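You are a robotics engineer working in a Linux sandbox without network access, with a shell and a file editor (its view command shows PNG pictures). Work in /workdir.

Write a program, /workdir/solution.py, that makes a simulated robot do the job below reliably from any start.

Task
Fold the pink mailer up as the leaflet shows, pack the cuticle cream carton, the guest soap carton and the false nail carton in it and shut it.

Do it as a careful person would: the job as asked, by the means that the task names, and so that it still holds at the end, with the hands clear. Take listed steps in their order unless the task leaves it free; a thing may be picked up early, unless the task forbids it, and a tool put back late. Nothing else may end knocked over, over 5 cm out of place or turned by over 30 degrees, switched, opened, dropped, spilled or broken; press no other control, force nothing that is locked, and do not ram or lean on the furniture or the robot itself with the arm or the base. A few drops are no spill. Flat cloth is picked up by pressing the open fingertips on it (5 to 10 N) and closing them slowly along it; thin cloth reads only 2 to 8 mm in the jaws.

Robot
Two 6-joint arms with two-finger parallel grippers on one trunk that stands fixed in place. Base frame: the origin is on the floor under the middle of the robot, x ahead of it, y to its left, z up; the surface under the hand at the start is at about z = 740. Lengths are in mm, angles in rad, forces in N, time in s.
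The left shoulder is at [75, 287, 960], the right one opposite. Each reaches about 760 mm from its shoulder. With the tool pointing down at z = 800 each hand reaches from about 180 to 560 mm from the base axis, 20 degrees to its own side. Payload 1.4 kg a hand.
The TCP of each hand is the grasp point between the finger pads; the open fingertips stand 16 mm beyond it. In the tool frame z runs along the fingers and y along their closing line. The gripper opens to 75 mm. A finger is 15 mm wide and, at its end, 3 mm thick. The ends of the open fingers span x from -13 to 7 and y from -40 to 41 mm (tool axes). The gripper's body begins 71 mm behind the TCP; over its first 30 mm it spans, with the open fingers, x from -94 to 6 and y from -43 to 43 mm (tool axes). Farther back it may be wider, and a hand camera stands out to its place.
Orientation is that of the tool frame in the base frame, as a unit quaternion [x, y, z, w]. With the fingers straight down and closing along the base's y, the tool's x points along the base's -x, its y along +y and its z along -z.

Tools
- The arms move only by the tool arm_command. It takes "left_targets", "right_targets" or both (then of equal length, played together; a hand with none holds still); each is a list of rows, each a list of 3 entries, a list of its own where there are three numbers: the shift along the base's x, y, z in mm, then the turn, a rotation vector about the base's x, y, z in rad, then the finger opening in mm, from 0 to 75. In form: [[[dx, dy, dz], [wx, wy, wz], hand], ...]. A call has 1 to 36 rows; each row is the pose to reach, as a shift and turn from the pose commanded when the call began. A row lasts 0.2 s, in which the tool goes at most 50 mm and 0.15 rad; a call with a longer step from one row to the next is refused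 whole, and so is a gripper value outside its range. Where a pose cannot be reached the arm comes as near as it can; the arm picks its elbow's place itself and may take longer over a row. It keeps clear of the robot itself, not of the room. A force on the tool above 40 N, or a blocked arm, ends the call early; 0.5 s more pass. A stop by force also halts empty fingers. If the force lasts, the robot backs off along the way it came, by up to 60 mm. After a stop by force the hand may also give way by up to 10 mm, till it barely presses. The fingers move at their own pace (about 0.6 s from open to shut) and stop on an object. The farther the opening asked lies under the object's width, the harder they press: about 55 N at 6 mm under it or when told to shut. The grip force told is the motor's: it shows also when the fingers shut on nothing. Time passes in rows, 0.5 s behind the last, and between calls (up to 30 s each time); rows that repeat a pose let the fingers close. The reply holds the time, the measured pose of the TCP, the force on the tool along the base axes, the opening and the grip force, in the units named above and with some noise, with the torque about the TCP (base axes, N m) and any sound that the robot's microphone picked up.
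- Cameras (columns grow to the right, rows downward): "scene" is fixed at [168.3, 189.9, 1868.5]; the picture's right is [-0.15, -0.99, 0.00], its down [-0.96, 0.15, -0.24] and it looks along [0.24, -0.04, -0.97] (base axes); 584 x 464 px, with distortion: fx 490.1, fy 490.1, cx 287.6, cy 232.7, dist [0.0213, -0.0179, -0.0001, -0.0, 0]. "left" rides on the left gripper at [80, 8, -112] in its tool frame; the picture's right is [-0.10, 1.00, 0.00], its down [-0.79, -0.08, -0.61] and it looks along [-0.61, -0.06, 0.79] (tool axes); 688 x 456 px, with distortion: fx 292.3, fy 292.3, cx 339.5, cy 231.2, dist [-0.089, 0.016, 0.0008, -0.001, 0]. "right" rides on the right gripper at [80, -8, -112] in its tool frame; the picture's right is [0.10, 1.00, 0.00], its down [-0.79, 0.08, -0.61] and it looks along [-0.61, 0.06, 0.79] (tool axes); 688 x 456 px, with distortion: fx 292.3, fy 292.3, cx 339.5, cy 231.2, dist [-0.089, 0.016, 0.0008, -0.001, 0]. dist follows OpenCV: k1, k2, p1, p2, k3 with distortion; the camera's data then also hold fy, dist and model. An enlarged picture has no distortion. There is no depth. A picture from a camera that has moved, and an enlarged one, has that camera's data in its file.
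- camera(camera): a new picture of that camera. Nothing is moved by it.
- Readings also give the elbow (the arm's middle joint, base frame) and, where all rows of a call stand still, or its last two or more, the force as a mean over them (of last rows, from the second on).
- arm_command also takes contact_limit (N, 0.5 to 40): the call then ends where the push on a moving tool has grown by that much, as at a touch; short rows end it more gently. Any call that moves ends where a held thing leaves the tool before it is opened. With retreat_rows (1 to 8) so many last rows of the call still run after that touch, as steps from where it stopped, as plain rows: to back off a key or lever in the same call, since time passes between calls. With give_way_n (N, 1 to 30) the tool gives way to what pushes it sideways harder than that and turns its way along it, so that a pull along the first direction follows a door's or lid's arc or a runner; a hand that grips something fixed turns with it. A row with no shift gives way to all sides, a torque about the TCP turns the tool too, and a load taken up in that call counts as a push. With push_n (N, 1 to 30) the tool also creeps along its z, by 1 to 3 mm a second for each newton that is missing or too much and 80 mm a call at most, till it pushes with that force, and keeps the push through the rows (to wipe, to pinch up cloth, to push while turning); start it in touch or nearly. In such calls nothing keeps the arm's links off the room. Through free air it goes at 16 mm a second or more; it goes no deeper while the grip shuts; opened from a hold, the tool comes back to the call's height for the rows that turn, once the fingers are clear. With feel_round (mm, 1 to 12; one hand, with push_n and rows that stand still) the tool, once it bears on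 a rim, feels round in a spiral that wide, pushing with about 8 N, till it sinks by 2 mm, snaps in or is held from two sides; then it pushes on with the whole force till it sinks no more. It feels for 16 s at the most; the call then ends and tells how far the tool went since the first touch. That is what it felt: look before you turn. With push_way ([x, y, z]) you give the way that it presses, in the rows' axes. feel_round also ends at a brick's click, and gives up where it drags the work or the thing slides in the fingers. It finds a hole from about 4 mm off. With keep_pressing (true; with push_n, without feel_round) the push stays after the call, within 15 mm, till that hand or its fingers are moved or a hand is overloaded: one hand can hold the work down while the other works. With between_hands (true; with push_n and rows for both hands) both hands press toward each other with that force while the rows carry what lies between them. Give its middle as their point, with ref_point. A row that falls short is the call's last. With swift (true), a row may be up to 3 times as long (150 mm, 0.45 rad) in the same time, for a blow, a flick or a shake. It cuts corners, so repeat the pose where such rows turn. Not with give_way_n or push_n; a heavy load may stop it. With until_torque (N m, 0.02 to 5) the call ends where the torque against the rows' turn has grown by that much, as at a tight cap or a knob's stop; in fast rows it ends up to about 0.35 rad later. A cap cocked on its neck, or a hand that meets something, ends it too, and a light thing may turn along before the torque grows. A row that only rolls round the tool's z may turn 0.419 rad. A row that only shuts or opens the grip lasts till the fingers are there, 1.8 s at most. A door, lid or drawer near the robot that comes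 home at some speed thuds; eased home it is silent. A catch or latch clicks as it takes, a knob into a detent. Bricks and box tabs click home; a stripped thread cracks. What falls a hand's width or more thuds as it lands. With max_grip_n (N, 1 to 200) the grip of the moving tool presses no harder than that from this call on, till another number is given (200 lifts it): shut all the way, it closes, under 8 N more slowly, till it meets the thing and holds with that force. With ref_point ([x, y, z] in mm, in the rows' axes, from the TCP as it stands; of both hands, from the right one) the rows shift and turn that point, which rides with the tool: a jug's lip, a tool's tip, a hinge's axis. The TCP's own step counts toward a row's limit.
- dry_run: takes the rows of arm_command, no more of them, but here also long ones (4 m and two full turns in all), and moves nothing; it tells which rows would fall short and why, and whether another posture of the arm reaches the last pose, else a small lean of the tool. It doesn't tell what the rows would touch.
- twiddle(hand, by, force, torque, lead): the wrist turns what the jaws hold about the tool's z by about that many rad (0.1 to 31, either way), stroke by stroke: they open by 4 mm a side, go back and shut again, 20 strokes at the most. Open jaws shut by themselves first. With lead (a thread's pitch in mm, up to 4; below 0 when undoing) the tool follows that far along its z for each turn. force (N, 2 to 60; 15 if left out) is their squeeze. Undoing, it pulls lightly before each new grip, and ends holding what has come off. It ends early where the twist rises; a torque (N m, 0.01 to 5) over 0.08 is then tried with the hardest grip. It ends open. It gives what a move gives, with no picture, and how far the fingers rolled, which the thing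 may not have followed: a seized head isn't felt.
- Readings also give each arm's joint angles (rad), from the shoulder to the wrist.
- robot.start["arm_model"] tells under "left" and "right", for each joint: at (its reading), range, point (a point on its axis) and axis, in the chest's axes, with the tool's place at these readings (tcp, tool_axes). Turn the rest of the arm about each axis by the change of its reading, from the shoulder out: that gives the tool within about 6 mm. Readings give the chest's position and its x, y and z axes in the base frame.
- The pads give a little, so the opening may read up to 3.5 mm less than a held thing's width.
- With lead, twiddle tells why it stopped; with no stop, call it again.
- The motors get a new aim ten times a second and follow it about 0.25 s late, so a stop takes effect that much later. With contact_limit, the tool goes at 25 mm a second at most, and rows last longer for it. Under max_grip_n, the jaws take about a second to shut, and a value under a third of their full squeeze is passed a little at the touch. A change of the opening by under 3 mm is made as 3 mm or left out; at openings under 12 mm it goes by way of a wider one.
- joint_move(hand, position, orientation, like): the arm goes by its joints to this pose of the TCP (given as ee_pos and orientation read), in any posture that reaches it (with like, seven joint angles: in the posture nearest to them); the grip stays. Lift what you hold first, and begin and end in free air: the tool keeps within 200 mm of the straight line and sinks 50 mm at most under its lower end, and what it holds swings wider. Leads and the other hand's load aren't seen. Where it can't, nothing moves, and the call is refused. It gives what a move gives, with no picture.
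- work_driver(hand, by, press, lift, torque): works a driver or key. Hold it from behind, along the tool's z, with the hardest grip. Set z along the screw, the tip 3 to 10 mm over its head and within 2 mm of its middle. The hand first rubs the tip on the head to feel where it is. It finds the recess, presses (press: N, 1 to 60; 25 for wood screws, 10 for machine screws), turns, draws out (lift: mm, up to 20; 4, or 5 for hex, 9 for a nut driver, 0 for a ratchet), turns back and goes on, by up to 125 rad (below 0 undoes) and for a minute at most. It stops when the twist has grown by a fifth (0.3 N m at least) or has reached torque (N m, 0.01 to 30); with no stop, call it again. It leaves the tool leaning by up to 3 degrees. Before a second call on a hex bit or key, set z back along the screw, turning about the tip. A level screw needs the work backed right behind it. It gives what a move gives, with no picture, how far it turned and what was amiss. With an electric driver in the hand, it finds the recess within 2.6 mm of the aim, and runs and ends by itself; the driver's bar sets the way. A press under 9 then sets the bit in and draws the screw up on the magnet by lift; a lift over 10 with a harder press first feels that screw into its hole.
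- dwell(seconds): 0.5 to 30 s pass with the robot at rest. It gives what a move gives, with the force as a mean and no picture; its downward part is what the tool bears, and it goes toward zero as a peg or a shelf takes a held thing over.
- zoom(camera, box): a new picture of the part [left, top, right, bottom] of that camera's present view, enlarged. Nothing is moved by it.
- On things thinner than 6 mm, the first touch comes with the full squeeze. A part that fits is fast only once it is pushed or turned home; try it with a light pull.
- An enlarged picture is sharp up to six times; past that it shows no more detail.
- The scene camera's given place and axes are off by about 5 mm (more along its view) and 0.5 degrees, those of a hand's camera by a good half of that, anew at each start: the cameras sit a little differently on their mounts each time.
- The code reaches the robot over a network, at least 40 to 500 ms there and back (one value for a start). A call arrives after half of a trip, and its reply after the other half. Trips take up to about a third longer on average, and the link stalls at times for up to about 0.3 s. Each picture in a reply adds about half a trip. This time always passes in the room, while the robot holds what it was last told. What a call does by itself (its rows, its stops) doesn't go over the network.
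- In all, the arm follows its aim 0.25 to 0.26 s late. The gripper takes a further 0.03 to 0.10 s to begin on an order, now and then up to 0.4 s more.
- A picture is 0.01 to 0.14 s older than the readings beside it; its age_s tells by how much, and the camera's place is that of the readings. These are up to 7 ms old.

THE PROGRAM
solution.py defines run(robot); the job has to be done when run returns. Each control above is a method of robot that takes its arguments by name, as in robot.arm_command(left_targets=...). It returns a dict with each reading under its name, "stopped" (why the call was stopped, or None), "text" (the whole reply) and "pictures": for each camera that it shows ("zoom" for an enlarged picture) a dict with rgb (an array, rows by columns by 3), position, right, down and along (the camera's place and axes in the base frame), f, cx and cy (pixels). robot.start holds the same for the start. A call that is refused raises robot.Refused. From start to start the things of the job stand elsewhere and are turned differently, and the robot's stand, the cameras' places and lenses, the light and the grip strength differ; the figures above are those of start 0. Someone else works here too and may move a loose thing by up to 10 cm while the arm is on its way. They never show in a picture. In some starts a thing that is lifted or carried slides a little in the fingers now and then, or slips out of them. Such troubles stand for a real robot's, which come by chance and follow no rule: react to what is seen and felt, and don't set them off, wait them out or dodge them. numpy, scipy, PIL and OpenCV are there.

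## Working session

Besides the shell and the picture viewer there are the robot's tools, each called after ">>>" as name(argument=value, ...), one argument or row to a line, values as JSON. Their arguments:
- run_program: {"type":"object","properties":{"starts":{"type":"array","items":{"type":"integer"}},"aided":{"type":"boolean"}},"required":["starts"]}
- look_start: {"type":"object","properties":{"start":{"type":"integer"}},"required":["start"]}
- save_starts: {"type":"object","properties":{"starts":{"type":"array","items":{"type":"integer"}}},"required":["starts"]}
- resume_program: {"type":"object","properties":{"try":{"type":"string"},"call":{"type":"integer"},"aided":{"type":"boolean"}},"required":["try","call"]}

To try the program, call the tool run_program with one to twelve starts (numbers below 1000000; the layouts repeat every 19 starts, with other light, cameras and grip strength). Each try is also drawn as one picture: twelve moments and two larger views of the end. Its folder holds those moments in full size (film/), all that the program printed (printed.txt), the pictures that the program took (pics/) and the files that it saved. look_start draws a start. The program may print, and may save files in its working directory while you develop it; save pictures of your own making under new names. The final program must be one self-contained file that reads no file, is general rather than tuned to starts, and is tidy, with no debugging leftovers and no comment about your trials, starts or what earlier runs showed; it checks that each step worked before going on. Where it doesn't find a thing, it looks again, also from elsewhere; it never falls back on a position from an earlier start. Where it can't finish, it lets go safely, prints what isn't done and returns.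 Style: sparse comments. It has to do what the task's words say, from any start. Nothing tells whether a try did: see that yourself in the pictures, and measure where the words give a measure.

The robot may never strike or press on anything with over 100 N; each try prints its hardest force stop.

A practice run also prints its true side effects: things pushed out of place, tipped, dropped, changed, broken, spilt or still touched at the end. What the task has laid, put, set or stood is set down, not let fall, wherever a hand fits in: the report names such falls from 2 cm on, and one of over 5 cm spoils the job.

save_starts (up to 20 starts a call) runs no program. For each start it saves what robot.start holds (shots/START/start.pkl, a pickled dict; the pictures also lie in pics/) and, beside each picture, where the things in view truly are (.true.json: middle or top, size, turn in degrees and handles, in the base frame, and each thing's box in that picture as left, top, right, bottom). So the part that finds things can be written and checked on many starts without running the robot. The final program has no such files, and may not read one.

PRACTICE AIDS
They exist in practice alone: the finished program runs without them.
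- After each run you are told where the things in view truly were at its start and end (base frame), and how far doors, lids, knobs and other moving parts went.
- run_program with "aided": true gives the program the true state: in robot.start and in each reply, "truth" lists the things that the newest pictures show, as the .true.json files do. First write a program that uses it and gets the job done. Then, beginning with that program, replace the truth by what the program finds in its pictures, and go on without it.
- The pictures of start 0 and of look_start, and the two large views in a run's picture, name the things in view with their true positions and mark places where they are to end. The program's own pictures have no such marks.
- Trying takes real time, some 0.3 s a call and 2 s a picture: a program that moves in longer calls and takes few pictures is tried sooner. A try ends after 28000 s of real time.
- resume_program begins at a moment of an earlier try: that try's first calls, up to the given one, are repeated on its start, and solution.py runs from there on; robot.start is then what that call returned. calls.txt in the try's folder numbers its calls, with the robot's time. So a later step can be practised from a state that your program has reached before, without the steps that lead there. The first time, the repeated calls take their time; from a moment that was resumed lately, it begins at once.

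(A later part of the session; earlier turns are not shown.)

View /workdir/tmp/a.png

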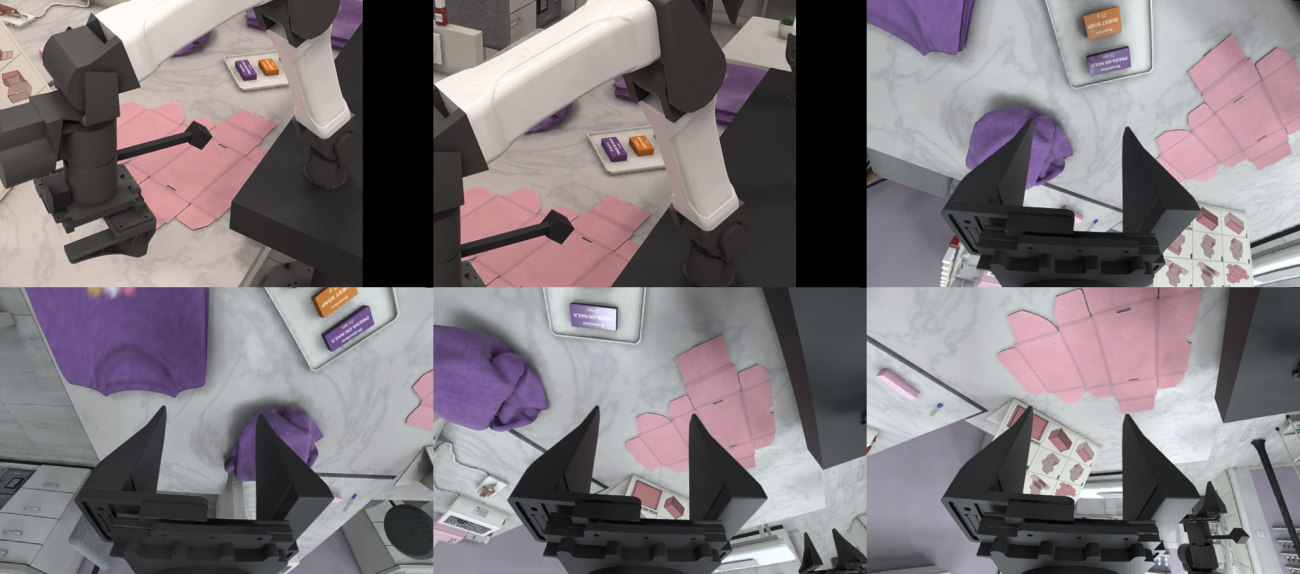

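```bash
cd /workdir; wc -l dev/c*.py dev/dev.py; cat dev/c0_base.py dev/c1_arm.py
```

```text
    76 dev/c0_base.py
   273 dev/c1_arm.py
   204 dev/c2_blank.py
   252 dev/c3_world.py
    86 dev/c4_room.py
    74 dev/c5_carton.py
   343 dev/c6_bench.py
   152 dev/c7_strokes.py
   472 dev/c8_job.py
   228 dev/dev.py
  2160 total
"""Folds the pink mailer, packs the three cartons in it and shuts it."""
import heapq
import re
from contextlib import contextmanager, suppress
from itertools import product

import cv2
import numpy as np
from scipy.spatial.distance import cdist
from scipy.spatial.transform import Rotation as Rot

TABLE = 740.0
BOARD = 2.8
X, Y, UP = np.eye(3)
DOWN = np.diag([-1.0, 1.0, -1.0])
SIDE = {1: 'L', -1: 'R'}


class Failed(Exception):
    """A step that could not be done."""


class Blocked(Failed):
    """A move that the robot cut short."""


def vec(*values):
    return np.array(values, float)


def norm(v):
    return np.linalg.norm(v, axis=-1)


def unit(v):
    return v / (norm(v)[..., None] + 1e-9)


def turn(axis, degrees):
    return Rot.from_rotvec(axis * np.radians(degrees)).as_matrix()


def rv(rotvec):
    return Rot.from_rotvec(rotvec).as_matrix()


def log(R):
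    return Rot.from_matrix(R).as_rotvec()


def rz(degrees):
    c, s = np.cos(np.radians(degrees)), np.sin(np.radians(degrees))
    return np.array([[c, -s, 0], [s, c, 0], [0, 0, 1]])


def heading(degrees):
    return rz(degrees)[:, 0]


def bearing(v):
    return np.degrees(np.arctan2(v[1], v[0]))


def wrap(degrees):
    return (degrees + 180) % 360 - 180


def ramp(value, start, end):
    return float(np.clip((value - start) / (end - start), 0, 1))


def aimed(facing=0.0, ahead=0.0, left=0.0):
    """A hand whose camera is opposite to `facing`, its fingertips swung ahead and to the left."""
    return rz(facing) @ turn(Y, -ahead) @ turn(X, left) @ DOWN


class Chain:
    """An arm's kinematics in closed form: a swivel, three pitch joints, a wrist swing and a roll."""

    def __init__(self, model, chest):
        joints = [0, 1, 3, 4, 5, 6]
        at, limits, point, axis = (np.array(model[k], float)[joints] for k in ('at', 'range', 'point', 'axis'))
        point, tcp = point + chest, np.add(model['tcp'], chest)
        R = Rot.from_matrix(np.transpose(model['tool_axes'])).as_matrix()
        self.foot = point[0] * (1, 1, 0)
        swivel = bearing(axis[1]) - 90
        radial = heading(swivel)
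        wrist = point[5] + axis[5] * ((point[4] - point[5]) @ axis[5])
        self.tool = (tcp - wrist) @ R
        wrist_angles = Rot.from_matrix(rz(-swivel) @ R @ DOWN).as_euler('YXZ')
        plane = [(p - self.foot) @ radial - 1j * p[2] for p in (*point[1:4], wrist)]
        self.shoulder, self.links = plane[0], np.diff(plane)
        self.links[2] *= np.exp(-1j * wrist_angles[0])
        self.bend = np.angle(self.links[1] / self.links[0])
        self.zero = vec(np.radians(swivel), 0, 0, *wrist_angles)
        sign = np.sign([axis[0, 2], 1, 1, 1, axis[4] @ radial, -axis[5] @ R[:, 2]])
        self.limits = np.sort(self.zero[:, None] + sign[:, None] * (limits - at[:, None]), axis=1)
        self.limits[2] = 0.3 - self.bend, 2.98 - at[2]

    def fk(self, q):
        """Tool position and rotation, and a point on and the direction of each joint axis."""
        pitch = np.cumsum(q[1:4])
        plane = self.shoulder + np.cumsum([0, *(self.links * np.exp(1j * pitch))])
        swivel = rz(np.degrees(q[0]))
        points = self.foot + np.outer(plane.real, swivel[:, 0]) - np.outer(plane.imag, UP)
        R = swivel @ Rot.from_euler('YXZ', [pitch[2], q[4], q[5]]).as_matrix() @ DOWN
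        swing = swivel[:, 0] * np.cos(pitch[2]) - UP * np.sin(pitch[2])
        axes = np.array([UP, *[swivel[:, 1]] * 3, swing, -R[:, 2]])
        return points[3] + R @ self.tool, R, np.array([self.foot, *points, points[3]]), axes

    def ik(self, p, R):
        wrist = p - R @ self.tool - self.foot
        swivel = bearing(wrist)
        pitch, swing, roll = Rot.from_matrix(rz(-swivel) @ R @ DOWN).as_euler('YXZ')
        span = np.hypot(*wrist[:2]) - 1j * wrist[2] - self.shoulder - self.links[2] * np.exp(1j * pitch)
        a, b = abs(self.links[:2])
        elbow = np.arccos(np.clip((abs(span) ** 2 - a * a - b * b) / (2 * a * b), -1, 1)) - self.bend
        upper = np.angle(span / (self.links[0] + self.links[1] * np.exp(1j * elbow)))
        return vec(np.radians(swivel), upper, elbow, pitch - upper - elbow, swing, roll)

    def slack(self, q):
        return np.minimum(q - self.limits[:, 0], self.limits[:, 1] - q)


class Pose:
    """Where a fingertip is to be: finger 0 is the middle, +1 and -1 the pads on either side."""

    def __init__(self, tip, R, grip=0.0, finger=0, force=(0, 0, 0), squeeze=0.0):
        self.tip, self.R, self.grip, self.finger = np.array(tip, float), R, grip, finger
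        self.force, self.squeeze = np.array(force, float), squeeze

    @property
    def offset(self):
        return vec(0, self.finger * self.grip / 2, 18)

    @property
    def tcp(self):
        return self.tip - self.R @ self.offset

    def resting(self):
        """Raised so that the fingertip's lowest corner is at the height given for the tip."""
        sides = [self.finger * 3, 0] if self.finger else [-3 - self.grip / 2, 3 + self.grip / 2]
        return self.but(-UP * min(self.R[2] @ (x, y, 0) for x in (-4, 6) for y in sides))

    def but(self, shift=(0, 0, 0), **changes):
        return Pose(**{**vars(self), 'tip': self.tip + shift, **changes})

    def toward(self, other, share):
        def mix(a, b):
            return a + (b - a) * share
        return Pose(mix(self.tip, other.tip), rv(log(other.R @ self.R.T) * share) @ self.R,
                    mix(self.grip, other.grip), mix(self.finger, other.finger), mix(self.force, other.force),
                    other.squeeze)


class Arm:
    """One arm with the errors of its readings: joint zeros, sag, the base's place and the camera's."""

    GIVE = 1e-3 / vec(330, 330, 330, 17, 11.5, 11.5)
    FLEX = 1e-3 / 1100
    FRICTION = np.radians([0.12, 0.15, 0.15, 0.33, 0.33, 0.4])
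    PLAY = np.radians(0.08)
    SPREAD = np.r_[np.radians([1, 1, 1, 2.5, 1.5, 2.5]), [1e-5] * 2, np.radians([0.8] * 3), [8] * 3,
                   np.radians([0.4] * 3), [2.5] * 3]

    def __init__(self, name, start):
        self.name = name
        self.chain = Chain(start['arm_model'][name], vec(*start['chest position']).round(-1))
        self.error = np.zeros(len(self.SPREAD))
        self.lead = np.zeros(6)
        self.read(start)
        self.let_rest()
        self.goal = self.now(Pose(UP, DOWN, self.opening))
        self.trail = []

    def read(self, reply):
        self.p = vec(*reply[self.name + '_ee_pos'])
        self.R = Rot.from_quat(reply[self.name + '_orientation']).as_matrix()
        self.opening = reply[self.name + '_opening']
        self.felt = vec(*reply[self.name + '_contact_force'])
        self.q = self.chain.ik(self.p, self.R)

    def let_rest(self, force=(0, 0, 0)):
        """The reading tells what the motors were last told, but for friction and for a push that they keep up."""
        self.told = self.chain.fk(self.q + self.lead + self.GIVE * self.torque(self.q, Pose(UP, DOWN, force=force)))[:2]

    def relax(self, force=(0, 0, 0)):
        self.let_rest(force)
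        self.goal = self.now()

    def levers(self, q):
        p, _, points, _ = self.chain.fk(q)
        return (p - points[1:3]) @ heading(np.degrees(q[0])) - 300

    def true(self, q):
        q = q + self.error[:6] + self.PLAY * -self.lead / self.FRICTION
        q[1:3] += self.error[6:8] * self.levers(q)
        p, R = self.chain.fk(q)[:2]
        base, pivot = rv(self.error[8:11]), self.chain.foot + UP * 900
        return base @ (p - pivot) + pivot + self.error[11:14], base @ R

    def twists(self, eye, eye_axes):
        """How each error turns and shifts the hand's camera."""
        _, _, points, axes = self.chain.fk(self.q)
        turn = np.r_[axes, axes[1:3] * self.levers(self.q)[:, None], np.eye(3), np.zeros((3, 3)),
                     eye_axes.T, np.zeros((3, 3))]
        about = np.r_[points, points[1:3], [self.chain.foot + UP * 900] * 6, [eye] * 6]
        shift = np.cross(about, turn)
        shift[11:14], shift[17:20] = np.eye(3), eye_axes.T
        return np.c_[turn, shift]

    def eye(self, p, R):
        """The true place of the camera that is read at p, R."""
        tcp, tool = self.true(self.q - self.FLEX * self.torque(self.q, self.goal))
        fix = tool @ self.R.T
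        return tcp + fix @ (p - self.p + R @ self.error[17:20]), fix @ R @ rv(self.error[14:17])

    def now(self, like=None):
        """The true present pose, told by the same fingertip as the goal."""
        like = like or self.goal
        p, R = self.true(self.q - self.FLEX * self.torque(self.q, like))
        return like.but(tip=p + R @ like.offset, R=R, force=(0, 0, 0))

    def torque(self, q, pose):
        p, R, points, axes = self.chain.fk(q)
        return np.cross(axes, p + R @ pose.offset - points) @ pose.force

    def joints(self, pose):
        p, R = pose.tcp, pose.R
        for _ in range(3):
            q = self.chain.ik(p, R)
            true_p, true_R = self.true(q)
            p, R = p + pose.tcp - true_p, pose.R @ true_R.T @ R
        return self.chain.ik(p, R)

    def reaches(self, *poses, slack=0.03):
        return all(self.chain.slack(self.joints(pose)).min() > slack for pose in poses)

    def leaned(self, pose):
        """The pose with the fingers swung outward as far as it takes to reach it."""
        axis = np.cross(heading(bearing(pose.tip - self.chain.foot)), UP)
        for lean in range(0, 65, 3):
            tried = pose.but(R=turn(axis, lean) @ pose.R)
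            if self.chain.slack(self.joints(tried))[:4].min() > 0.05:
                return tried
        return pose

    def rows(self, poses):
        """Rows that lead the soft joints through the poses, ahead by their friction and the force."""
        out = []
        (p0, R0), before = self.told, self.joints(self.goal)
        for pose in poses:
            q = self.joints(pose)
            self.lead = np.clip(self.lead + 3 * (q - before), -self.FRICTION, self.FRICTION)
            before = q
            p, R = self.chain.fk(q + self.lead + (self.GIVE + self.FLEX) * self.torque(q, pose))[:2]
            shift, spin = p - self.told[0], log(R @ self.told[1].T)
            share = 1 / max(1, norm(shift) / 49, norm(spin) / 0.145)
            p, R = self.told = self.told[0] + share * shift, rv(share * spin) @ self.told[1]
            out.append([(p - p0).tolist(), log(R @ R0.T).tolist(), float(np.clip(pose.grip - pose.squeeze, 0, 75))])
        self.goal = poses[-1]
        return out


class Arms:
    """Both arms, moved in true coordinates."""

    def __init__(self, robot):
        self.robot = robot
        self.left, self.right = self.both = Arm('left', robot.start), Arm('right', robot.start)
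        self.clicks = 0

    def call(self, control, **arguments):
        try:
            reply = getattr(self.robot, control)(**arguments)
        except self.robot.Refused as refusal:
            raise Failed(f'the robot refused: {refusal}') from None
        if 'left_ee_pos' in reply:
            for arm in self.both:
                arm.read(reply)
        self.clicks += len(re.findall(r'heard.*click', reply['text']))
        return reply

    def move(self, paths, speed=35.0, **options):
        """Plays {arm: poses}, speed in mm a row."""
        steps = {}
        for arm, path in paths.items():
            steps[arm] = []
            for at, pose in zip([arm.goal, *path], path):
                n = int(np.ceil(max(norm(pose.tcp - at.tcp) / speed, norm(pose.force - at.force) / 3, 0.5,
                                    norm(log(pose.R @ at.R.T)) / min(0.11, 0.015 * speed))))
                steps[arm] += [at.toward(pose, (i + 1) / n) for i in range(n)]
            if not arm.reaches(*steps[arm], slack=0):
                raise Failed(f'the {arm.name} hand cannot reach {path[-1].tip.round()}')
        count = max(map(len, steps.values()))
        first = 0
        while first < count:
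            rows = range(first, min(count, first + 36))
            parts = {arm: [poses[min(i, len(poses) - 1)] for i in rows] for arm, poses in steps.items()}
            before = [(arm.told, arm.goal) for arm in parts]
            try:
                targets = {arm.name + '_targets': arm.rows(part) for arm, part in parts.items()}
                reply = self.call('arm_command', **targets, **options)
            except Failed:
                for arm, state in zip(parts, before):
                    arm.told, arm.goal = state
                raise
            stop = reply['stopped'] or ''.join(re.findall(r'.*out of reach.*', reply['text']))
            row = re.search(r'row (\d+)', stop)
            played = int(row[1]) if row else len(rows)
            for arm, part in parts.items():
                arm.trail += part[:played]
            first += played
            if reply['stopped']:
                self.take_up(steps)
                first = min(first, count - 1)
            elif stop:
                for arm in parts:
                    arm.relax(arm.trail[-1].force)
            if stop and 'left the tool' not in stop:
                raise Blocked(stop)

    def take_up(self, moving):
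        """After a stop both arms rest where they are, so a hand that was pressing has to be told again."""
        held = {arm: [arm.goal] for arm in self.both if arm not in moving and arm.goal.force.any()}
        for arm in self.both:
            arm.lead = np.zeros(6)
            arm.relax()
        if held:
            self.move(held)

    def swing(self, ways):
        """Takes the hands along {arm: stations} by turning each joint evenly."""
        paths = {arm: [] for arm in ways}
        for arm, way in ways.items():
            arm.relax()
            arm.trail = [arm.goal]
            for start, end in zip([arm.goal, *way], way):
                a, b = arm.joints(start), arm.joints(end)
                for share in np.linspace(0, 1, int(abs(b - a).max() / 0.09) + 2)[1:]:
                    (p, R), pose = arm.true(a + share * (b - a)), start.toward(end, share)
                    paths[arm].append(pose.but(tip=p + R @ pose.offset, R=R))
                paths[arm].append(end)
            paths[arm].append(way[-1])
        self.move(paths, 45)
        for arm in ways:
            arm.trail = [arm.goal]
```

```bash
cd /workdir; cat dev/c3_world.py
```

```text
class World:
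    """What is known of the mailer and of the cameras' errors, as one Gaussian estimate."""

    SLOTS = {'place': slice(0, 3), 'angles': slice(3, 20), 'scene': slice(20, 26),
             'left': slice(26, 46), 'right': slice(46, 66)}

    def __init__(self, robot):
        self.arms = Arms(robot)
        self.whites = {camera: white_of(picture) for camera, picture in robot.start['pictures'].items()}
        self.overview = View(robot.start['pictures']['scene'], self.whites['scene'])
        self.x = np.zeros(66)
        self.place, self.angles = self.x[self.SLOTS['place']], self.x[self.SLOTS['angles']]
        for arm in self.arms.both:
            arm.error = self.x[self.SLOTS[arm.name]]
        self.forget()

    def forget(self):
        self.x[:] = 0
        self.C = np.diag(np.r_[np.zeros(20), np.radians([0.5] * 3), [6] * 3, Arm.SPREAD, Arm.SPREAD] ** 2)
        self.seen = self.x[:20].copy()
        self.jitter = np.r_[np.radians([0.12] * 3), [0.5] * 3]

    def freeze(self):
        """Ends the calibration; what it has missed counts as noise from here on."""
        self.C[20:], self.C[:, 20:] = 0, 0
        self.jitter = self.jitter * 2

    def __getitem__(self, name):
        return self.angles[BLANK.index[name]]

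    def spread(self, name):
        return np.sqrt(np.diag(self.C)[3 + BLANK.index[name]])

    def point(self, p):
        """From the mailer's axes, z above the table, to the base frame."""
        return vec(*self.place[:2], TABLE) + rz(self.place[2]) @ p

    def local(self, p):
        return (p - vec(*self.place[:2], TABLE)) @ rz(self.place[2])

    def frames(self, state=None):
        state = self.x[:20] if state is None else state
        R, t = BLANK.frames(state[3:])
        return rz(state[2]) @ R, t @ rz(state[2]).T + (state[0], state[1], TABLE)

    def on(self, panel, x, y, z=0.0, **angles):
        """A point of a panel, given as it lies flat, in the mailer's axes with some hinges at other angles."""
        R, t = BLANK.frames([angles.get(name, self[name]) for name in BLANK.index])
        return R[BLANK.index[panel]] @ (x, y, z) + t[BLANK.index[panel]]

    def expect(self, spread, **angles):
        for name, angle in angles.items():
            self.angles[BLANK.index[name]] = angle
        self.doubt(**dict.fromkeys(angles, spread))

    def doubt(self, mm=0.0, **angles):
        """Forgets what a push may have changed."""
        self.C[range(3), range(3)] += vec(mm, mm, mm / 2) ** 2
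        for name, spread in angles.items():
            i = 3 + BLANK.index[name]
            self.C[i, i] += spread ** 2

    def fix(self, **angles):
        """Sets hinges that can no longer move."""
        for name, angle in angles.items():
            i = 3 + BLANK.index[name]
            self.x[i] = self.seen[i] = angle
            self.C[i], self.C[:, i] = 0, 0

    def view(self, camera, centre=None, radius=0):
        """A new picture; of the scene camera, an enlarged one round a point if that is given."""
        if centre is None:
            picture = self.arms.call('camera', camera=camera)['pictures'][camera]
        else:
            whole = self.overview
            half = np.minimum(whole.f[0] * radius / norm(centre - whole.p) * vec(1.26, 1), whole.size / 2)
            middle = np.clip(whole.project(centre), half, whole.size - half)
            box = [int(v) for v in (*middle - half, *middle + half)]
            picture = self.arms.call('zoom', camera=camera, box=box)['pictures']['zoom']
        view = View(picture, self.whites[camera])
        view.camera, view.told = camera, (view.p, view.R)
        self.aim(view)
        view.hide(*self.obstructions(camera))
        return view

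    def obstructions(self, camera):
        """Balls for the arms that a camera does not ride on."""
        balls = []
        for arm in self.arms.both:
            if arm.name != camera:
                _, _, (_, shoulder, elbow, wrist, *_), axes = arm.chain.fk(arm.q)
                crook = elbow + np.cross(unit(wrist - elbow), axes[2]) * 55
                balls += [spheres(arm, arm.q, arm.opening),
                          (np.r_[np.linspace(shoulder, elbow, 8), np.linspace(crook, wrist, 8)], np.full(16, 55))]
        return map(np.concatenate, zip(*balls))

    def aim(self, view, jitter=np.zeros(6)):
        """Puts the view's camera where it truly is; gives the twists of the errors behind that."""
        twists = np.zeros((len(self.x) + 6, 6))
        slot = self.SLOTS[view.camera]
        if view.camera == 'scene':
            p, R = view.told[0] + self.x[slot][3:], rv(self.x[slot][:3]) @ view.told[1]
            about = vec(*self.place[:2], TABLE)
            twists[slot] = np.block([[np.eye(3), np.cross(p, np.eye(3))], [np.zeros((3, 3)), np.eye(3)]])
        else:
            arm = getattr(self.arms, view.camera)
            p, R = arm.eye(*view.told)
            twists[slot], about = arm.twists(p, R), arm.p
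        twists[-6:] = np.block([[np.eye(3), np.cross(about, np.eye(3))], [np.zeros((3, 3)), np.eye(3)]])
        view.p, view.R = about + rv(jitter[:3]) @ (p - about) + jitter[3:], rv(jitter[:3]) @ R
        return twists

    def search(self, views):
        """Tries out the values of whatever is in doubt and keeps those that explain the pictures best."""
        state, prior = self.x[:20], self.x[:20].copy()
        spread = np.sqrt(np.diag(self.C)[:20]) + 1e-3
        steps = np.diag(np.r_[3, 3, 1.5, [4] * 17])
        loose = [i for i in range(20) if spread[i] > 0.7 * steps[i, i]]

        def scan(step, counts):
            tried = [s for s in state + np.outer(counts, step) if (abs(s[3:] - 35) < 100).all()] or [state]
            scores = vec(*(sum(view.agreement(*self.frames(s)) for view in views)
                           - 1.5 * np.log1p(((s - prior) / spread) ** 2).sum() for s in tried))
            state[:] = tried[scores.argmax()]
            odds = np.exp(scores - scores.max())
            return np.sqrt(odds @ (tried - state) ** 2 / odds.sum())

        def sweep(i, reach):
            n = int(np.ceil(min(reach * spread[i], 140) / steps[i, i]))
            return scan(steps[i], range(-n, n + 1))[i]

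        change = np.r_[0, 0, 0, (self.seen - prior)[3:]]
        if abs(change).max() > 8:
            scan(change, np.linspace(0, 1, int(abs(change).max() / 6) + 2))
        for i in loose:
            sweep(i, 3)
        for i, j in enumerate(BLANK.parent[1:], 1):
            if i + 3 in loose and j + 3 in loose and BLANK.axis[i] @ BLANK.axis[j]:
                scan(steps[j + 3] - steps[i + 3] * (BLANK.axis[i] @ BLANK.axis[j]), range(-3, 4))
        for i in loose:
            left = np.hypot(sweep(i, 2), 0.8 * steps[i, i])
            scan(steps[i] / 3, (-1, 0, 1))
            if left < spread[i]:
                self.C[i], self.C[:, i] = 0, 0
                self.C[i, i] = left ** 2

    def slopes(self, view, twists, R, t, own, points, across):
        """How far each edge point moves across its edge in the picture for each unknown."""
        uv = view.project(points)
        pull = np.stack([((view.project(points + step) - uv) * across).sum(1) for step in np.eye(3)], 1)
        wrench = np.c_[np.cross(points, pull), pull]
        J = -wrench @ twists.T
        axes = np.radians(np.r_[[UP], np.einsum('nij,nj->ni', R, BLANK.axis)])
        pivots = np.r_[t[:1], np.einsum('nij,nj->ni', R, BLANK.pivot) + t]
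        J[:, :2] = pull[:, :2]
        J[:, 2:20] = wrench @ np.c_[axes, np.cross(pivots, axes)].T
        J[:, 3:20] *= BLANK.chain[own]
        return J

    def fit(self, views):
        """Moves the estimate onto the edges seen; gives for each panel how many were predicted and how many found."""
        n, count = len(self.x), len(views)
        prior = np.r_[self.x, np.zeros(6 * count)]
        C0 = np.diag(np.r_[np.zeros(n), np.tile(self.jitter, count) ** 2])
        C0[:n, :n] = self.C
        x = prior
        for shrink in (1, 0.7, 0.45, 0.3, 0.2, 0.1, 0, 0):
            R, t = self.frames()
            parts = []
            for k, view in enumerate(views):
                slot = slice(n + 6 * k, n + 6 * k + 6)
                twists = self.aim(view, x[slot])
                *rim, plain = view.rim(R, t)
                own, points, uv, across, _ = (v[plain] for v in rim)
                if len(own):
                    J = np.pad(self.slopes(view, twists, R, t, own, points, across), ((0, 0), (0, 6 * count - 6)))
                    J[:, n:] = np.roll(J[:, n:], 6 * k, 1)
                    reach = np.clip(3 * shrink * np.sqrt((J @ C0 * J).sum(1)), 3, 40)
                    parts.append((own, J, reach, view.edges(uv, across, reach.max())))
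            if not parts:
                return np.zeros((2, len(R)))
            own, J, reach, miss = map(np.concatenate, zip(*parts))
            found = abs(miss) < reach
            J, left, scale = J[found], miss[found], reach[found] / 5
            target = left + J @ (x - prior)
            for _ in range(4):
                weight = 1 / (1 + (left / scale) ** 2) / (1.5 * scale) ** 2
                C = np.linalg.solve(np.eye(len(x)) + C0 @ (J.T * weight) @ J, C0)
                x = prior + C @ (J.T @ (weight * target))
                left = target - J @ (x - prior)
            self.x[:] = x[:n]
        free = np.diag(self.C) > 0
        self.C = (C + C.T)[:n, :n] / 2 * np.outer(free, free)
        return [np.bincount(panel, minlength=len(R)) for panel in (own, own[found][abs(left) < 1.3])]

    def observe(self, views, search=True):
        """Takes the pictures in, unless the mailer in them is too unlike the estimate.

        Where a panel's edges are missing, it is looked for farther afield.
        """
        def state():
            return self.x.copy(), self.C.copy(), [(view.p, view.R) for view in views]

        def restore(x, C, eyes):
            self.x[:], self.C = x, C.copy()
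            for view, eye in zip(views, eyes):
                view.p, view.R = eye

        before = best = state()
        most, astray = 0, []
        for _ in range(2):
            self.doubt(**{name: 12 if i in astray else 3 * (BLANK.parent[i] != 0) for name, i in BLANK.index.items()
                          if self.spread(name) and BLANK.chain[astray, i].any()})
            if search:
                self.search(views)
            predicted, found = self.fit(views)
            if found.sum() > max(0.45 * (predicted.sum() + 10), most + 4):
                most, best = found.sum(), state()
            restore(*before)
            astray = np.flatnonzero((found < 0.35 * predicted - 2) & (np.diag(self.C)[3:20] > 0))
            if not (search and len(astray)):
                break
        restore(*best)
        if most:
            self.seen = self.x[:20].copy()
        return most > 0

    def find(self):
        """Looks for the mailer, folded as far as it is, anywhere on the table."""
        view, cell = self.view('scene'), 4.0
        x, y = np.meshgrid(np.arange(-200, 1100, cell), np.arange(-700, 1000, cell))
        uv = view.project(np.stack([x, y, np.full_like(x, TABLE)], -1))
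        evidence = view.sample(view.evidence, uv / 2) * np.float32(view.inside(uv))
        centre, best = self.place[:2] if self.place.any() else vec(380, 200), []
        for yaw in range(-180, 180, 4):
            R, t = self.frames(np.r_[centre, yaw, self.angles])
            rays = BLANK.corners @ R.transpose(0, 2, 1) + t[:, None] - view.p
            shadow = (view.p + rays * (TABLE - view.p[2]) / rays[..., 2:])[..., :2] - centre
            shape = np.zeros((161, 161), np.float32)
            for poly in np.int32(shadow / cell + 80.5):
                cv2.fillConvexPoly(shape, poly, 1)
            _, score, _, (i, j) = cv2.minMaxLoc(cv2.matchTemplate(evidence, shape, cv2.TM_CCORR))
            best.append((score, score / shape.sum(), x[j + 80, i + 80], y[j + 80, i + 80], yaw))
        _, share, *place = max(best)
        if share < 0.3:
            return False
        self.place[:] = place
        self.C[:3], self.C[:, :3] = 0, 0
        self.doubt(8)
        return self.observe([self.view('scene', self.point(vec(50, 0, 30)), 300)])
```

```bash
cd /workdir; cat dev/c6_bench.py
```

```text
class Hand:
    """One hand, moved in the mailer's axes."""

    def __init__(self, bench, arm, home, lookouts):
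        self.bench, self.arms, self.arm, self.home, self.lookouts = bench, bench.arms, arm, home, lookouts
        self.name, self.pinching = arm.name, False

    @property
    def other(self):
        return self.bench.right if self is self.bench.left else self.bench.left

    @property
    def holding(self):
        return self.pinching or self.arm.goal.force.any()

    @property
    def goal(self):
        return self.bench.unplaced(self.arm.goal)

    def now(self, like=None):
        return self.bench.unplaced(self.arm.now(like and self.bench.placed(like)))

    def placed(self, pose):
        return self.arm.leaned(self.bench.placed(pose))

    def reaches(self, *poses):
        return self.arm.reaches(*map(self.placed, poses))

    def move(self, *poses, speed=35.0, **options):
        self.arms.move({self.arm: list(map(self.placed, poses))}, speed, **options)

    def track(self, poses, speed, every=2, limit=14):
        """Follows the poses, making up on the way for what the soft joints lose sideways."""
        extra = np.zeros(3)
        for i in range(0, len(poses), every):
            part = poses[i:i + every]
            self.move(*(pose.but(extra) for pose in part), speed=speed)
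            extra += 0.7 * (part[-1].tip - self.now().tip) * (1, 1, 0)
            extra *= limit / max(limit, norm(extra))

    def settle(self):
        """Brings a hand that touches nothing onto its goal."""
        arm = self.arm
        for _ in range(3):
            if not 1 < norm(arm.now().tip - arm.goal.tip) < 15:
                break
            arm.told = arm.chain.fk(arm.chain.ik(*arm.told) - 0.7 * (arm.joints(arm.goal) - arm.q))[:2]
            self.arms.move({arm: [arm.goal]})

    def go(self, pose, load=False):
        self.arms.swing({self.arm: Room(self, load).way(self.placed(pose))})

    def approach(self, pose):
        """Goes to a pose short of the mailer and looks that the mailer is still there."""
        self.free()
        if not self.other.holding:
            self.other.park()
        for _ in range(3):
            self.go(pose)
            self.bench.look(self)
            if norm(self.now().tip - pose.tip) < 15:
                self.move(pose, pose)
                return self.settle()
        raise Failed('the mailer does not stay in its place')

    def land(self, pose, newtons):
        """Sets the fingertips down where the pose says and presses."""
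        self.move(pose.but(UP * 8), pose.but(UP * 8))
        self.settle()
        free = max(self.arm.felt[2], 0)
        self.move(pose.but(UP * 2), pose, speed=3)
        for _ in range(10):
            if self.arm.felt[2] > free + 6:
                tip = self.now(pose.but(force=-UP * self.arm.felt[2])).tip
                return self.move(pose.but(tip=tip, force=-UP * newtons))
            self.move(self.goal.but(-UP * 1.5))
        raise Failed(f'the {self.name} hand finds nothing to press on')

    def insist(self, way, **options):
        """Pushes on along a way until the fingertip has got as far as its goal."""
        target = self.goal.tip
        for _ in range(3):
            short = (target - self.now().tip) @ way
            if short > 1:
                self.move(self.goal.but(way * min(short, 8)), **options)

    def bear(self):
        """Makes the push that is felt as hard as the one that is meant."""
        for _ in range(3):
            excess = norm(self.arm.felt) - norm(self.goal.force)
            if not -5 < excess < 3:
                self.move(self.goal.but(UP * np.clip(excess / 6, -1.2, 2)))

    def hold(self, pose, newtons):
        """Holds the mailer down with the fingertips."""
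        pose = pose.resting()
        if not self.holding or norm(self.goal.tip - pose.tip) > 25:
            self.approach(pose.but(UP * 45))
            self.land(pose, newtons)
        self.bear()

    def pinch(self, pose, newtons, openings):
        """Takes a wall between the fingers from above."""
        self.approach(pose.but(UP * 50))
        self.move(pose, speed=10)
        self.settle()
        self.pinching = True
        self.move(*[pose.but(grip=0)] * 6, max_grip_n=newtons)
        if not openings[0] <= self.arm.opening <= openings[1]:
            raise Failed(f'the {self.name} hand has missed the wall')

    def leave(self, *shifts, speed=20, **changes):
        """Eases off whatever the fingers touch and draws back by the shifts."""
        at = self.now()
        self.move(at, *(at.but(shift, **changes) for shift in shifts), speed=speed)
        self.arm.relax()

    def free(self):
        if self.pinching:
            self.move(self.now().but(grip=0), *[self.now().but(grip=34)] * 3)
            self.pinching = False
            self.leave(vec(-5, 0, 15), vec(-12, 0, 46), vec(-40, 0, 52))
        elif self.holding:
            self.leave(UP * 45)

    def back_out(self):
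        """Returns to free air the way it came."""
        trail = [pose.but(force=(0, 0, 0), squeeze=0) for pose in self.arm.trail[::-1]]
        if trail and not self.pinching:
            self.arms.move({self.arm: trail[:-1:2] + trail[-1:]}, 20)
            self.arm.let_rest()
            self.arm.trail = []

    def park(self):
        self.free()
        if norm(self.arm.goal.tip - self.home.tip) > 40:
            self.go(self.bench.unplaced(self.home))


class Bench(World):
    """The two hands at the table, with the mailer and the cartons."""

    def __init__(self, robot):
        super().__init__(robot)
        self.left = Hand(self, self.arms.left, Pose((230, 600, 930), aimed(60), 75),
                         [Pose((-55, 90, 125), aimed(-10, 15)), Pose((-10, 190, 110), aimed(-45, 10)),
                          Pose((-50, -10, 170), aimed(10, 10))])
        self.right = Hand(self, self.arms.right, Pose((290, -420, 930), aimed(-25), 75),
                          [Pose((-45, -100, 120), aimed(40, 20)), Pose((10, -160, 100), aimed(85, 20)),
                           Pose((-70, -40, 150), aimed(30, 30))])
        self.cartons = [Carton('cuticle cream carton', 'green', (90, 26, 18)),
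                        Carton('guest soap carton', 'orange', (56, 36, 17)),
                        Carton('false nail carton', 'purple', (75, 34, 16))]
        self.tray = np.zeros((0, 3))

    def placed(self, pose):
        Z = rz(self.place[2])
        return pose.but(tip=self.point(pose.tip), R=Z @ pose.R, force=Z @ pose.force)

    def unplaced(self, pose):
        Z = rz(-self.place[2])
        return pose.but(tip=self.local(pose.tip), R=Z @ pose.R, force=Z @ pose.force)

    def from_above(self):
        return self.view('scene', self.point(vec(40, 0, 40)), 260)

    def look(self, *hands):
        """Brings the estimate up to date; where the mailer is not as thought, looks for it afresh."""
        views = [self.view(hand.name) for hand in hands] + [self.from_above()]
        if not self.observe(views):
            self.doubt(15, **{name: 12 for name in BLANK.index if self.spread(name)})
            if not self.observe(views) and not (self.find() and self.observe(views)):
                raise Failed('the mailer cannot be made out')
        for hand in hands:
            hand.arm.goal = hand.arm.now()
        return views

    def survey(self, hand, *names):
        """Looks from one place after another until these hinges are known."""
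        seen, spin = False, rz(np.clip(wrap(self.place[2]), -35, 35) - self.place[2])
        for pose in hand.lookouts:
            if seen and all(self.spread(name) < 4 for name in names):
                break
            pose = pose.but(tip=spin @ pose.tip, R=spin @ pose.R)
            placed = hand.placed(pose)
            if hand.arm.reaches(placed) and (Room(hand).gaps(hand.arm.joints(placed), 0) > (10, 10, 10, 35)).all():
                try:
                    hand.go(pose)
                    seen = self.look(hand)
                except Failed:
                    hand.back_out()
        if not seen:
            hand.park()
            self.look()

    @contextmanager
    def folding(self, hand, spread, expected, mm=3, **disturbed):
        """Round a stroke: its hinges are looked at afterwards, between where they were and where they should be."""
        try:
            yield
        except Failed:
            self.seen[[3 + BLANK.index[name] for name in expected]] = list(expected.values())
            raise
        self.expect(spread, **expected)
        self.doubt(mm, **disturbed)
        self.survey(hand, *list(expected)[:2])

    def calibrate(self, hand, stations):
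        """Learns an arm's errors from pictures of the flat mailer."""
        hand.other.park()
        for shift, angles in stations:
            pose = self.unplaced(Pose(self.point(0 * X) + shift, aimed(*angles)))
            if hand.reaches(pose):
                hand.go(pose)
                hand.move(pose)
                self.observe([self.view(hand.name)], search=False)
                hand.arm.goal = hand.arm.now()
        hand.park()
        if not self.observe([self.from_above()], search=False):
            raise Failed('the mailer was moved while it was measured')

    def seek(self, carton):
        """Finds a carton that is not where it was last seen."""
        near = vec(400, -150, TABLE) if carton.p is None else carton.p
        self.right.park()
        if carton.locate(self.view('scene', near, 330)):
            return
        for x, y in ((400, -130), (430, -300), (330, 0), (330, 150)):
            self.right.go(self.unplaced(Pose((x, y, TABLE + 230), aimed(bearing((x - 60, y + 300))), 75)))
            if carton.locate(self.view('right')):
                return
        raise Failed(f'the {carton.name} cannot be found')

    def find_cartons(self):
        """The cartons lie in a row across the middle of their tray, which tells where that is."""
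        for carton in self.cartons:
            self.seek(carton)
        middle = np.median([carton.p for carton in self.cartons], axis=0)
        R = min(self.cartons, key=lambda carton: norm(carton.p - middle)).R
        self.tray = middle + np.array(list(product((-80, 0, 80), (-100, 0, 100), (0,)))) @ R.T

    def site(self, hand, x, y, yaw, gap):
        """A place as that hand's arm reads it, shifted to the left until the tray is this far to its right."""
        q = hand.arm.chain.ik(vec(x, y, TABLE), DOWN)
        x, y, _ = (x, y, 0) + hand.arm.true(q)[0] - hand.arm.chain.fk(q)[0]
        points = (self.tray - (x, y, 0)) @ rz(yaw)
        need = points[:, 1] + gap - np.maximum(abs(points[:, 0]) - 60, 0)
        return vec(x, y + np.clip(need.max() / heading(yaw)[0], 0, 70), yaw)

    def off(self, site, mm, degrees):
        return norm(site[:2] - self.place[:2]) > mm or abs(wrap(site[2] - self.place[2])) > degrees

    def outward(self, hand, p):
        """A hand that faces away from its shoulder."""
        return aimed(bearing(self.point(p) - hand.arm.chain.foot) - self.place[2])

    def drag(self, shift):
        """Slides the mailer over the table under a fingertip."""
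        hand, spot = self.left, vec(-14, 0, BOARD)
        on = Pose(spot, aimed(90) if self['back'] > 45 else self.outward(hand, spot))
        hand.approach(on.but(UP * 80 if self['front'] > 45 else UP * 40))
        hand.land(on, 7)
        shift = rz(-self.place[2]) @ np.r_[shift, 0]
        pull, push = hand.goal.but(force=unit(shift) * 4 - UP * 7), dict(push_n=7, push_way=[0, 0, -1])
        hand.move(pull, pull.but(shift), speed=12, **push)
        hand.insist(unit(shift), **push)
        moved = hand.now().tip - pull.tip
        hand.leave(UP * 80)
        self.place[:2] = self.point(moved)[:2]
        self.doubt(8)

    def swivel(self, degrees, middle):
        """Turns the mailer by pushing an edge that lies flat, so that its middle stays near a place."""
        hand, s = self.left, np.sign(degrees)
        centre, options = X * 50, []
        for panel, edge, way in (('innerL', vec(s * 46, 200, 0), -s * X), ('innerR', vec(-s * 46, -200, 0), s * X),
                                 ('flap', vec(240, -s * 72, 0), s * Y)):
            lever = edge - centre - way * ((edge - centre) @ way)
            pivot = centre - lever * (125 / norm(lever)) ** 2
            for share in (1, 0.6, 0.3):
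                path = [Pose(pivot + rz(a) @ (edge - 6 * way - pivot), self.outward(hand, edge),
                             force=2.5 * (rz(a) @ way - UP)) for a in np.linspace(0, share * degrees, 8)]
                drift = norm(self.point(pivot + rz(share * degrees) @ (centre - pivot))[:2] - middle)
                if (self.on(panel, *edge)[2] < 4 and hand.reaches(*path)
                        and all(self.point(pose.tip)[0] > 280 for pose in path)):
                    lean = max(norm(log(hand.placed(pose).R @ self.placed(pose).R.T)) for pose in path)
                    options.append((drift + 200 * (lean - share), share * degrees, pivot, way, path))
        if not options:
            raise Failed('no edge of the mailer can be pushed')
        _, degrees, pivot, way, path = min(options, key=lambda option: option[0])
        on = path[0].but(-10 * way, force=(0, 0, 0))
        hand.approach(on.but(UP * 40))
        hand.land(on, 3)
        hand.move(*(pose.but(UP * hand.goal.tip[2]) for pose in path), speed=8, push_n=3, push_way=[0, 0, -1])
        hand.leave(UP * 70 - rz(degrees) @ way * 10)
        self.place[:] = *self.point(pivot - rz(degrees) @ pivot)[:2], self.place[2] + degrees
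        self.doubt(12)

    def lay(self, site, mm=22, degrees=6):
        """Brings the mailer to a site by pushing and dragging it."""
        for _ in range(14):
            if not self.off(site, mm, degrees):
                return
            mm, degrees = 7, 3
            self.right.park()
            angle = wrap(site[2] - self.place[2])
            middle = site[:2] + heading(site[2])[:2] * 50 + (vec(10, 50) if abs(angle) > 25 else 0)
            away = middle - self.point(X * 50)[:2]
            if abs(angle) > degrees and norm(away) < 70:
                self.swivel(np.clip(angle, -40, 40), middle)
            else:
                self.drag(away if abs(angle) > degrees else site[:2] - self.place[:2])
            self.survey(self.left)
        raise Failed('the mailer cannot be brought within reach')

    def carry(self, site):
        """Has the left hand hold the mailer at a site by its finished wall, or by the front once the wing is over that."""
        hand = self.left
        for _ in range(4):
            if not hand.pinching and self['wingL'] > 30:
                hand.pinch(Pose((-51.5, 5, 24), aimed(-90, 20, -2), 22), 30, (0, 6))
            elif not hand.pinching:
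                hand.pinch(Pose((-27, 85, 34), aimed(0, 18), 34), 25, (6, 13))
            at, far, opening = hand.now().but(grip=0), self.off(site, 12, 4), hand.arm.opening
            if far:
                self.right.park()
                hand.move(at, at.but(UP * 12), speed=12)
                self.place[:] = site
                hand.move(at.but(UP * 12), at.but(UP * 12), speed=12)
                hand.settle()
                hand.move(at.but(UP * 2), speed=3)
                self.doubt(5)
            if far or not hand.goal.force.any():
                hand.move(at.but(force=-UP * 20), speed=3)
            if not far:
                return
            if hand.arm.opening < opening - 1.5:
                hand.free()
                self.doubt(25)
            self.look()
        raise Failed('the mailer cannot be carried to its place')
```

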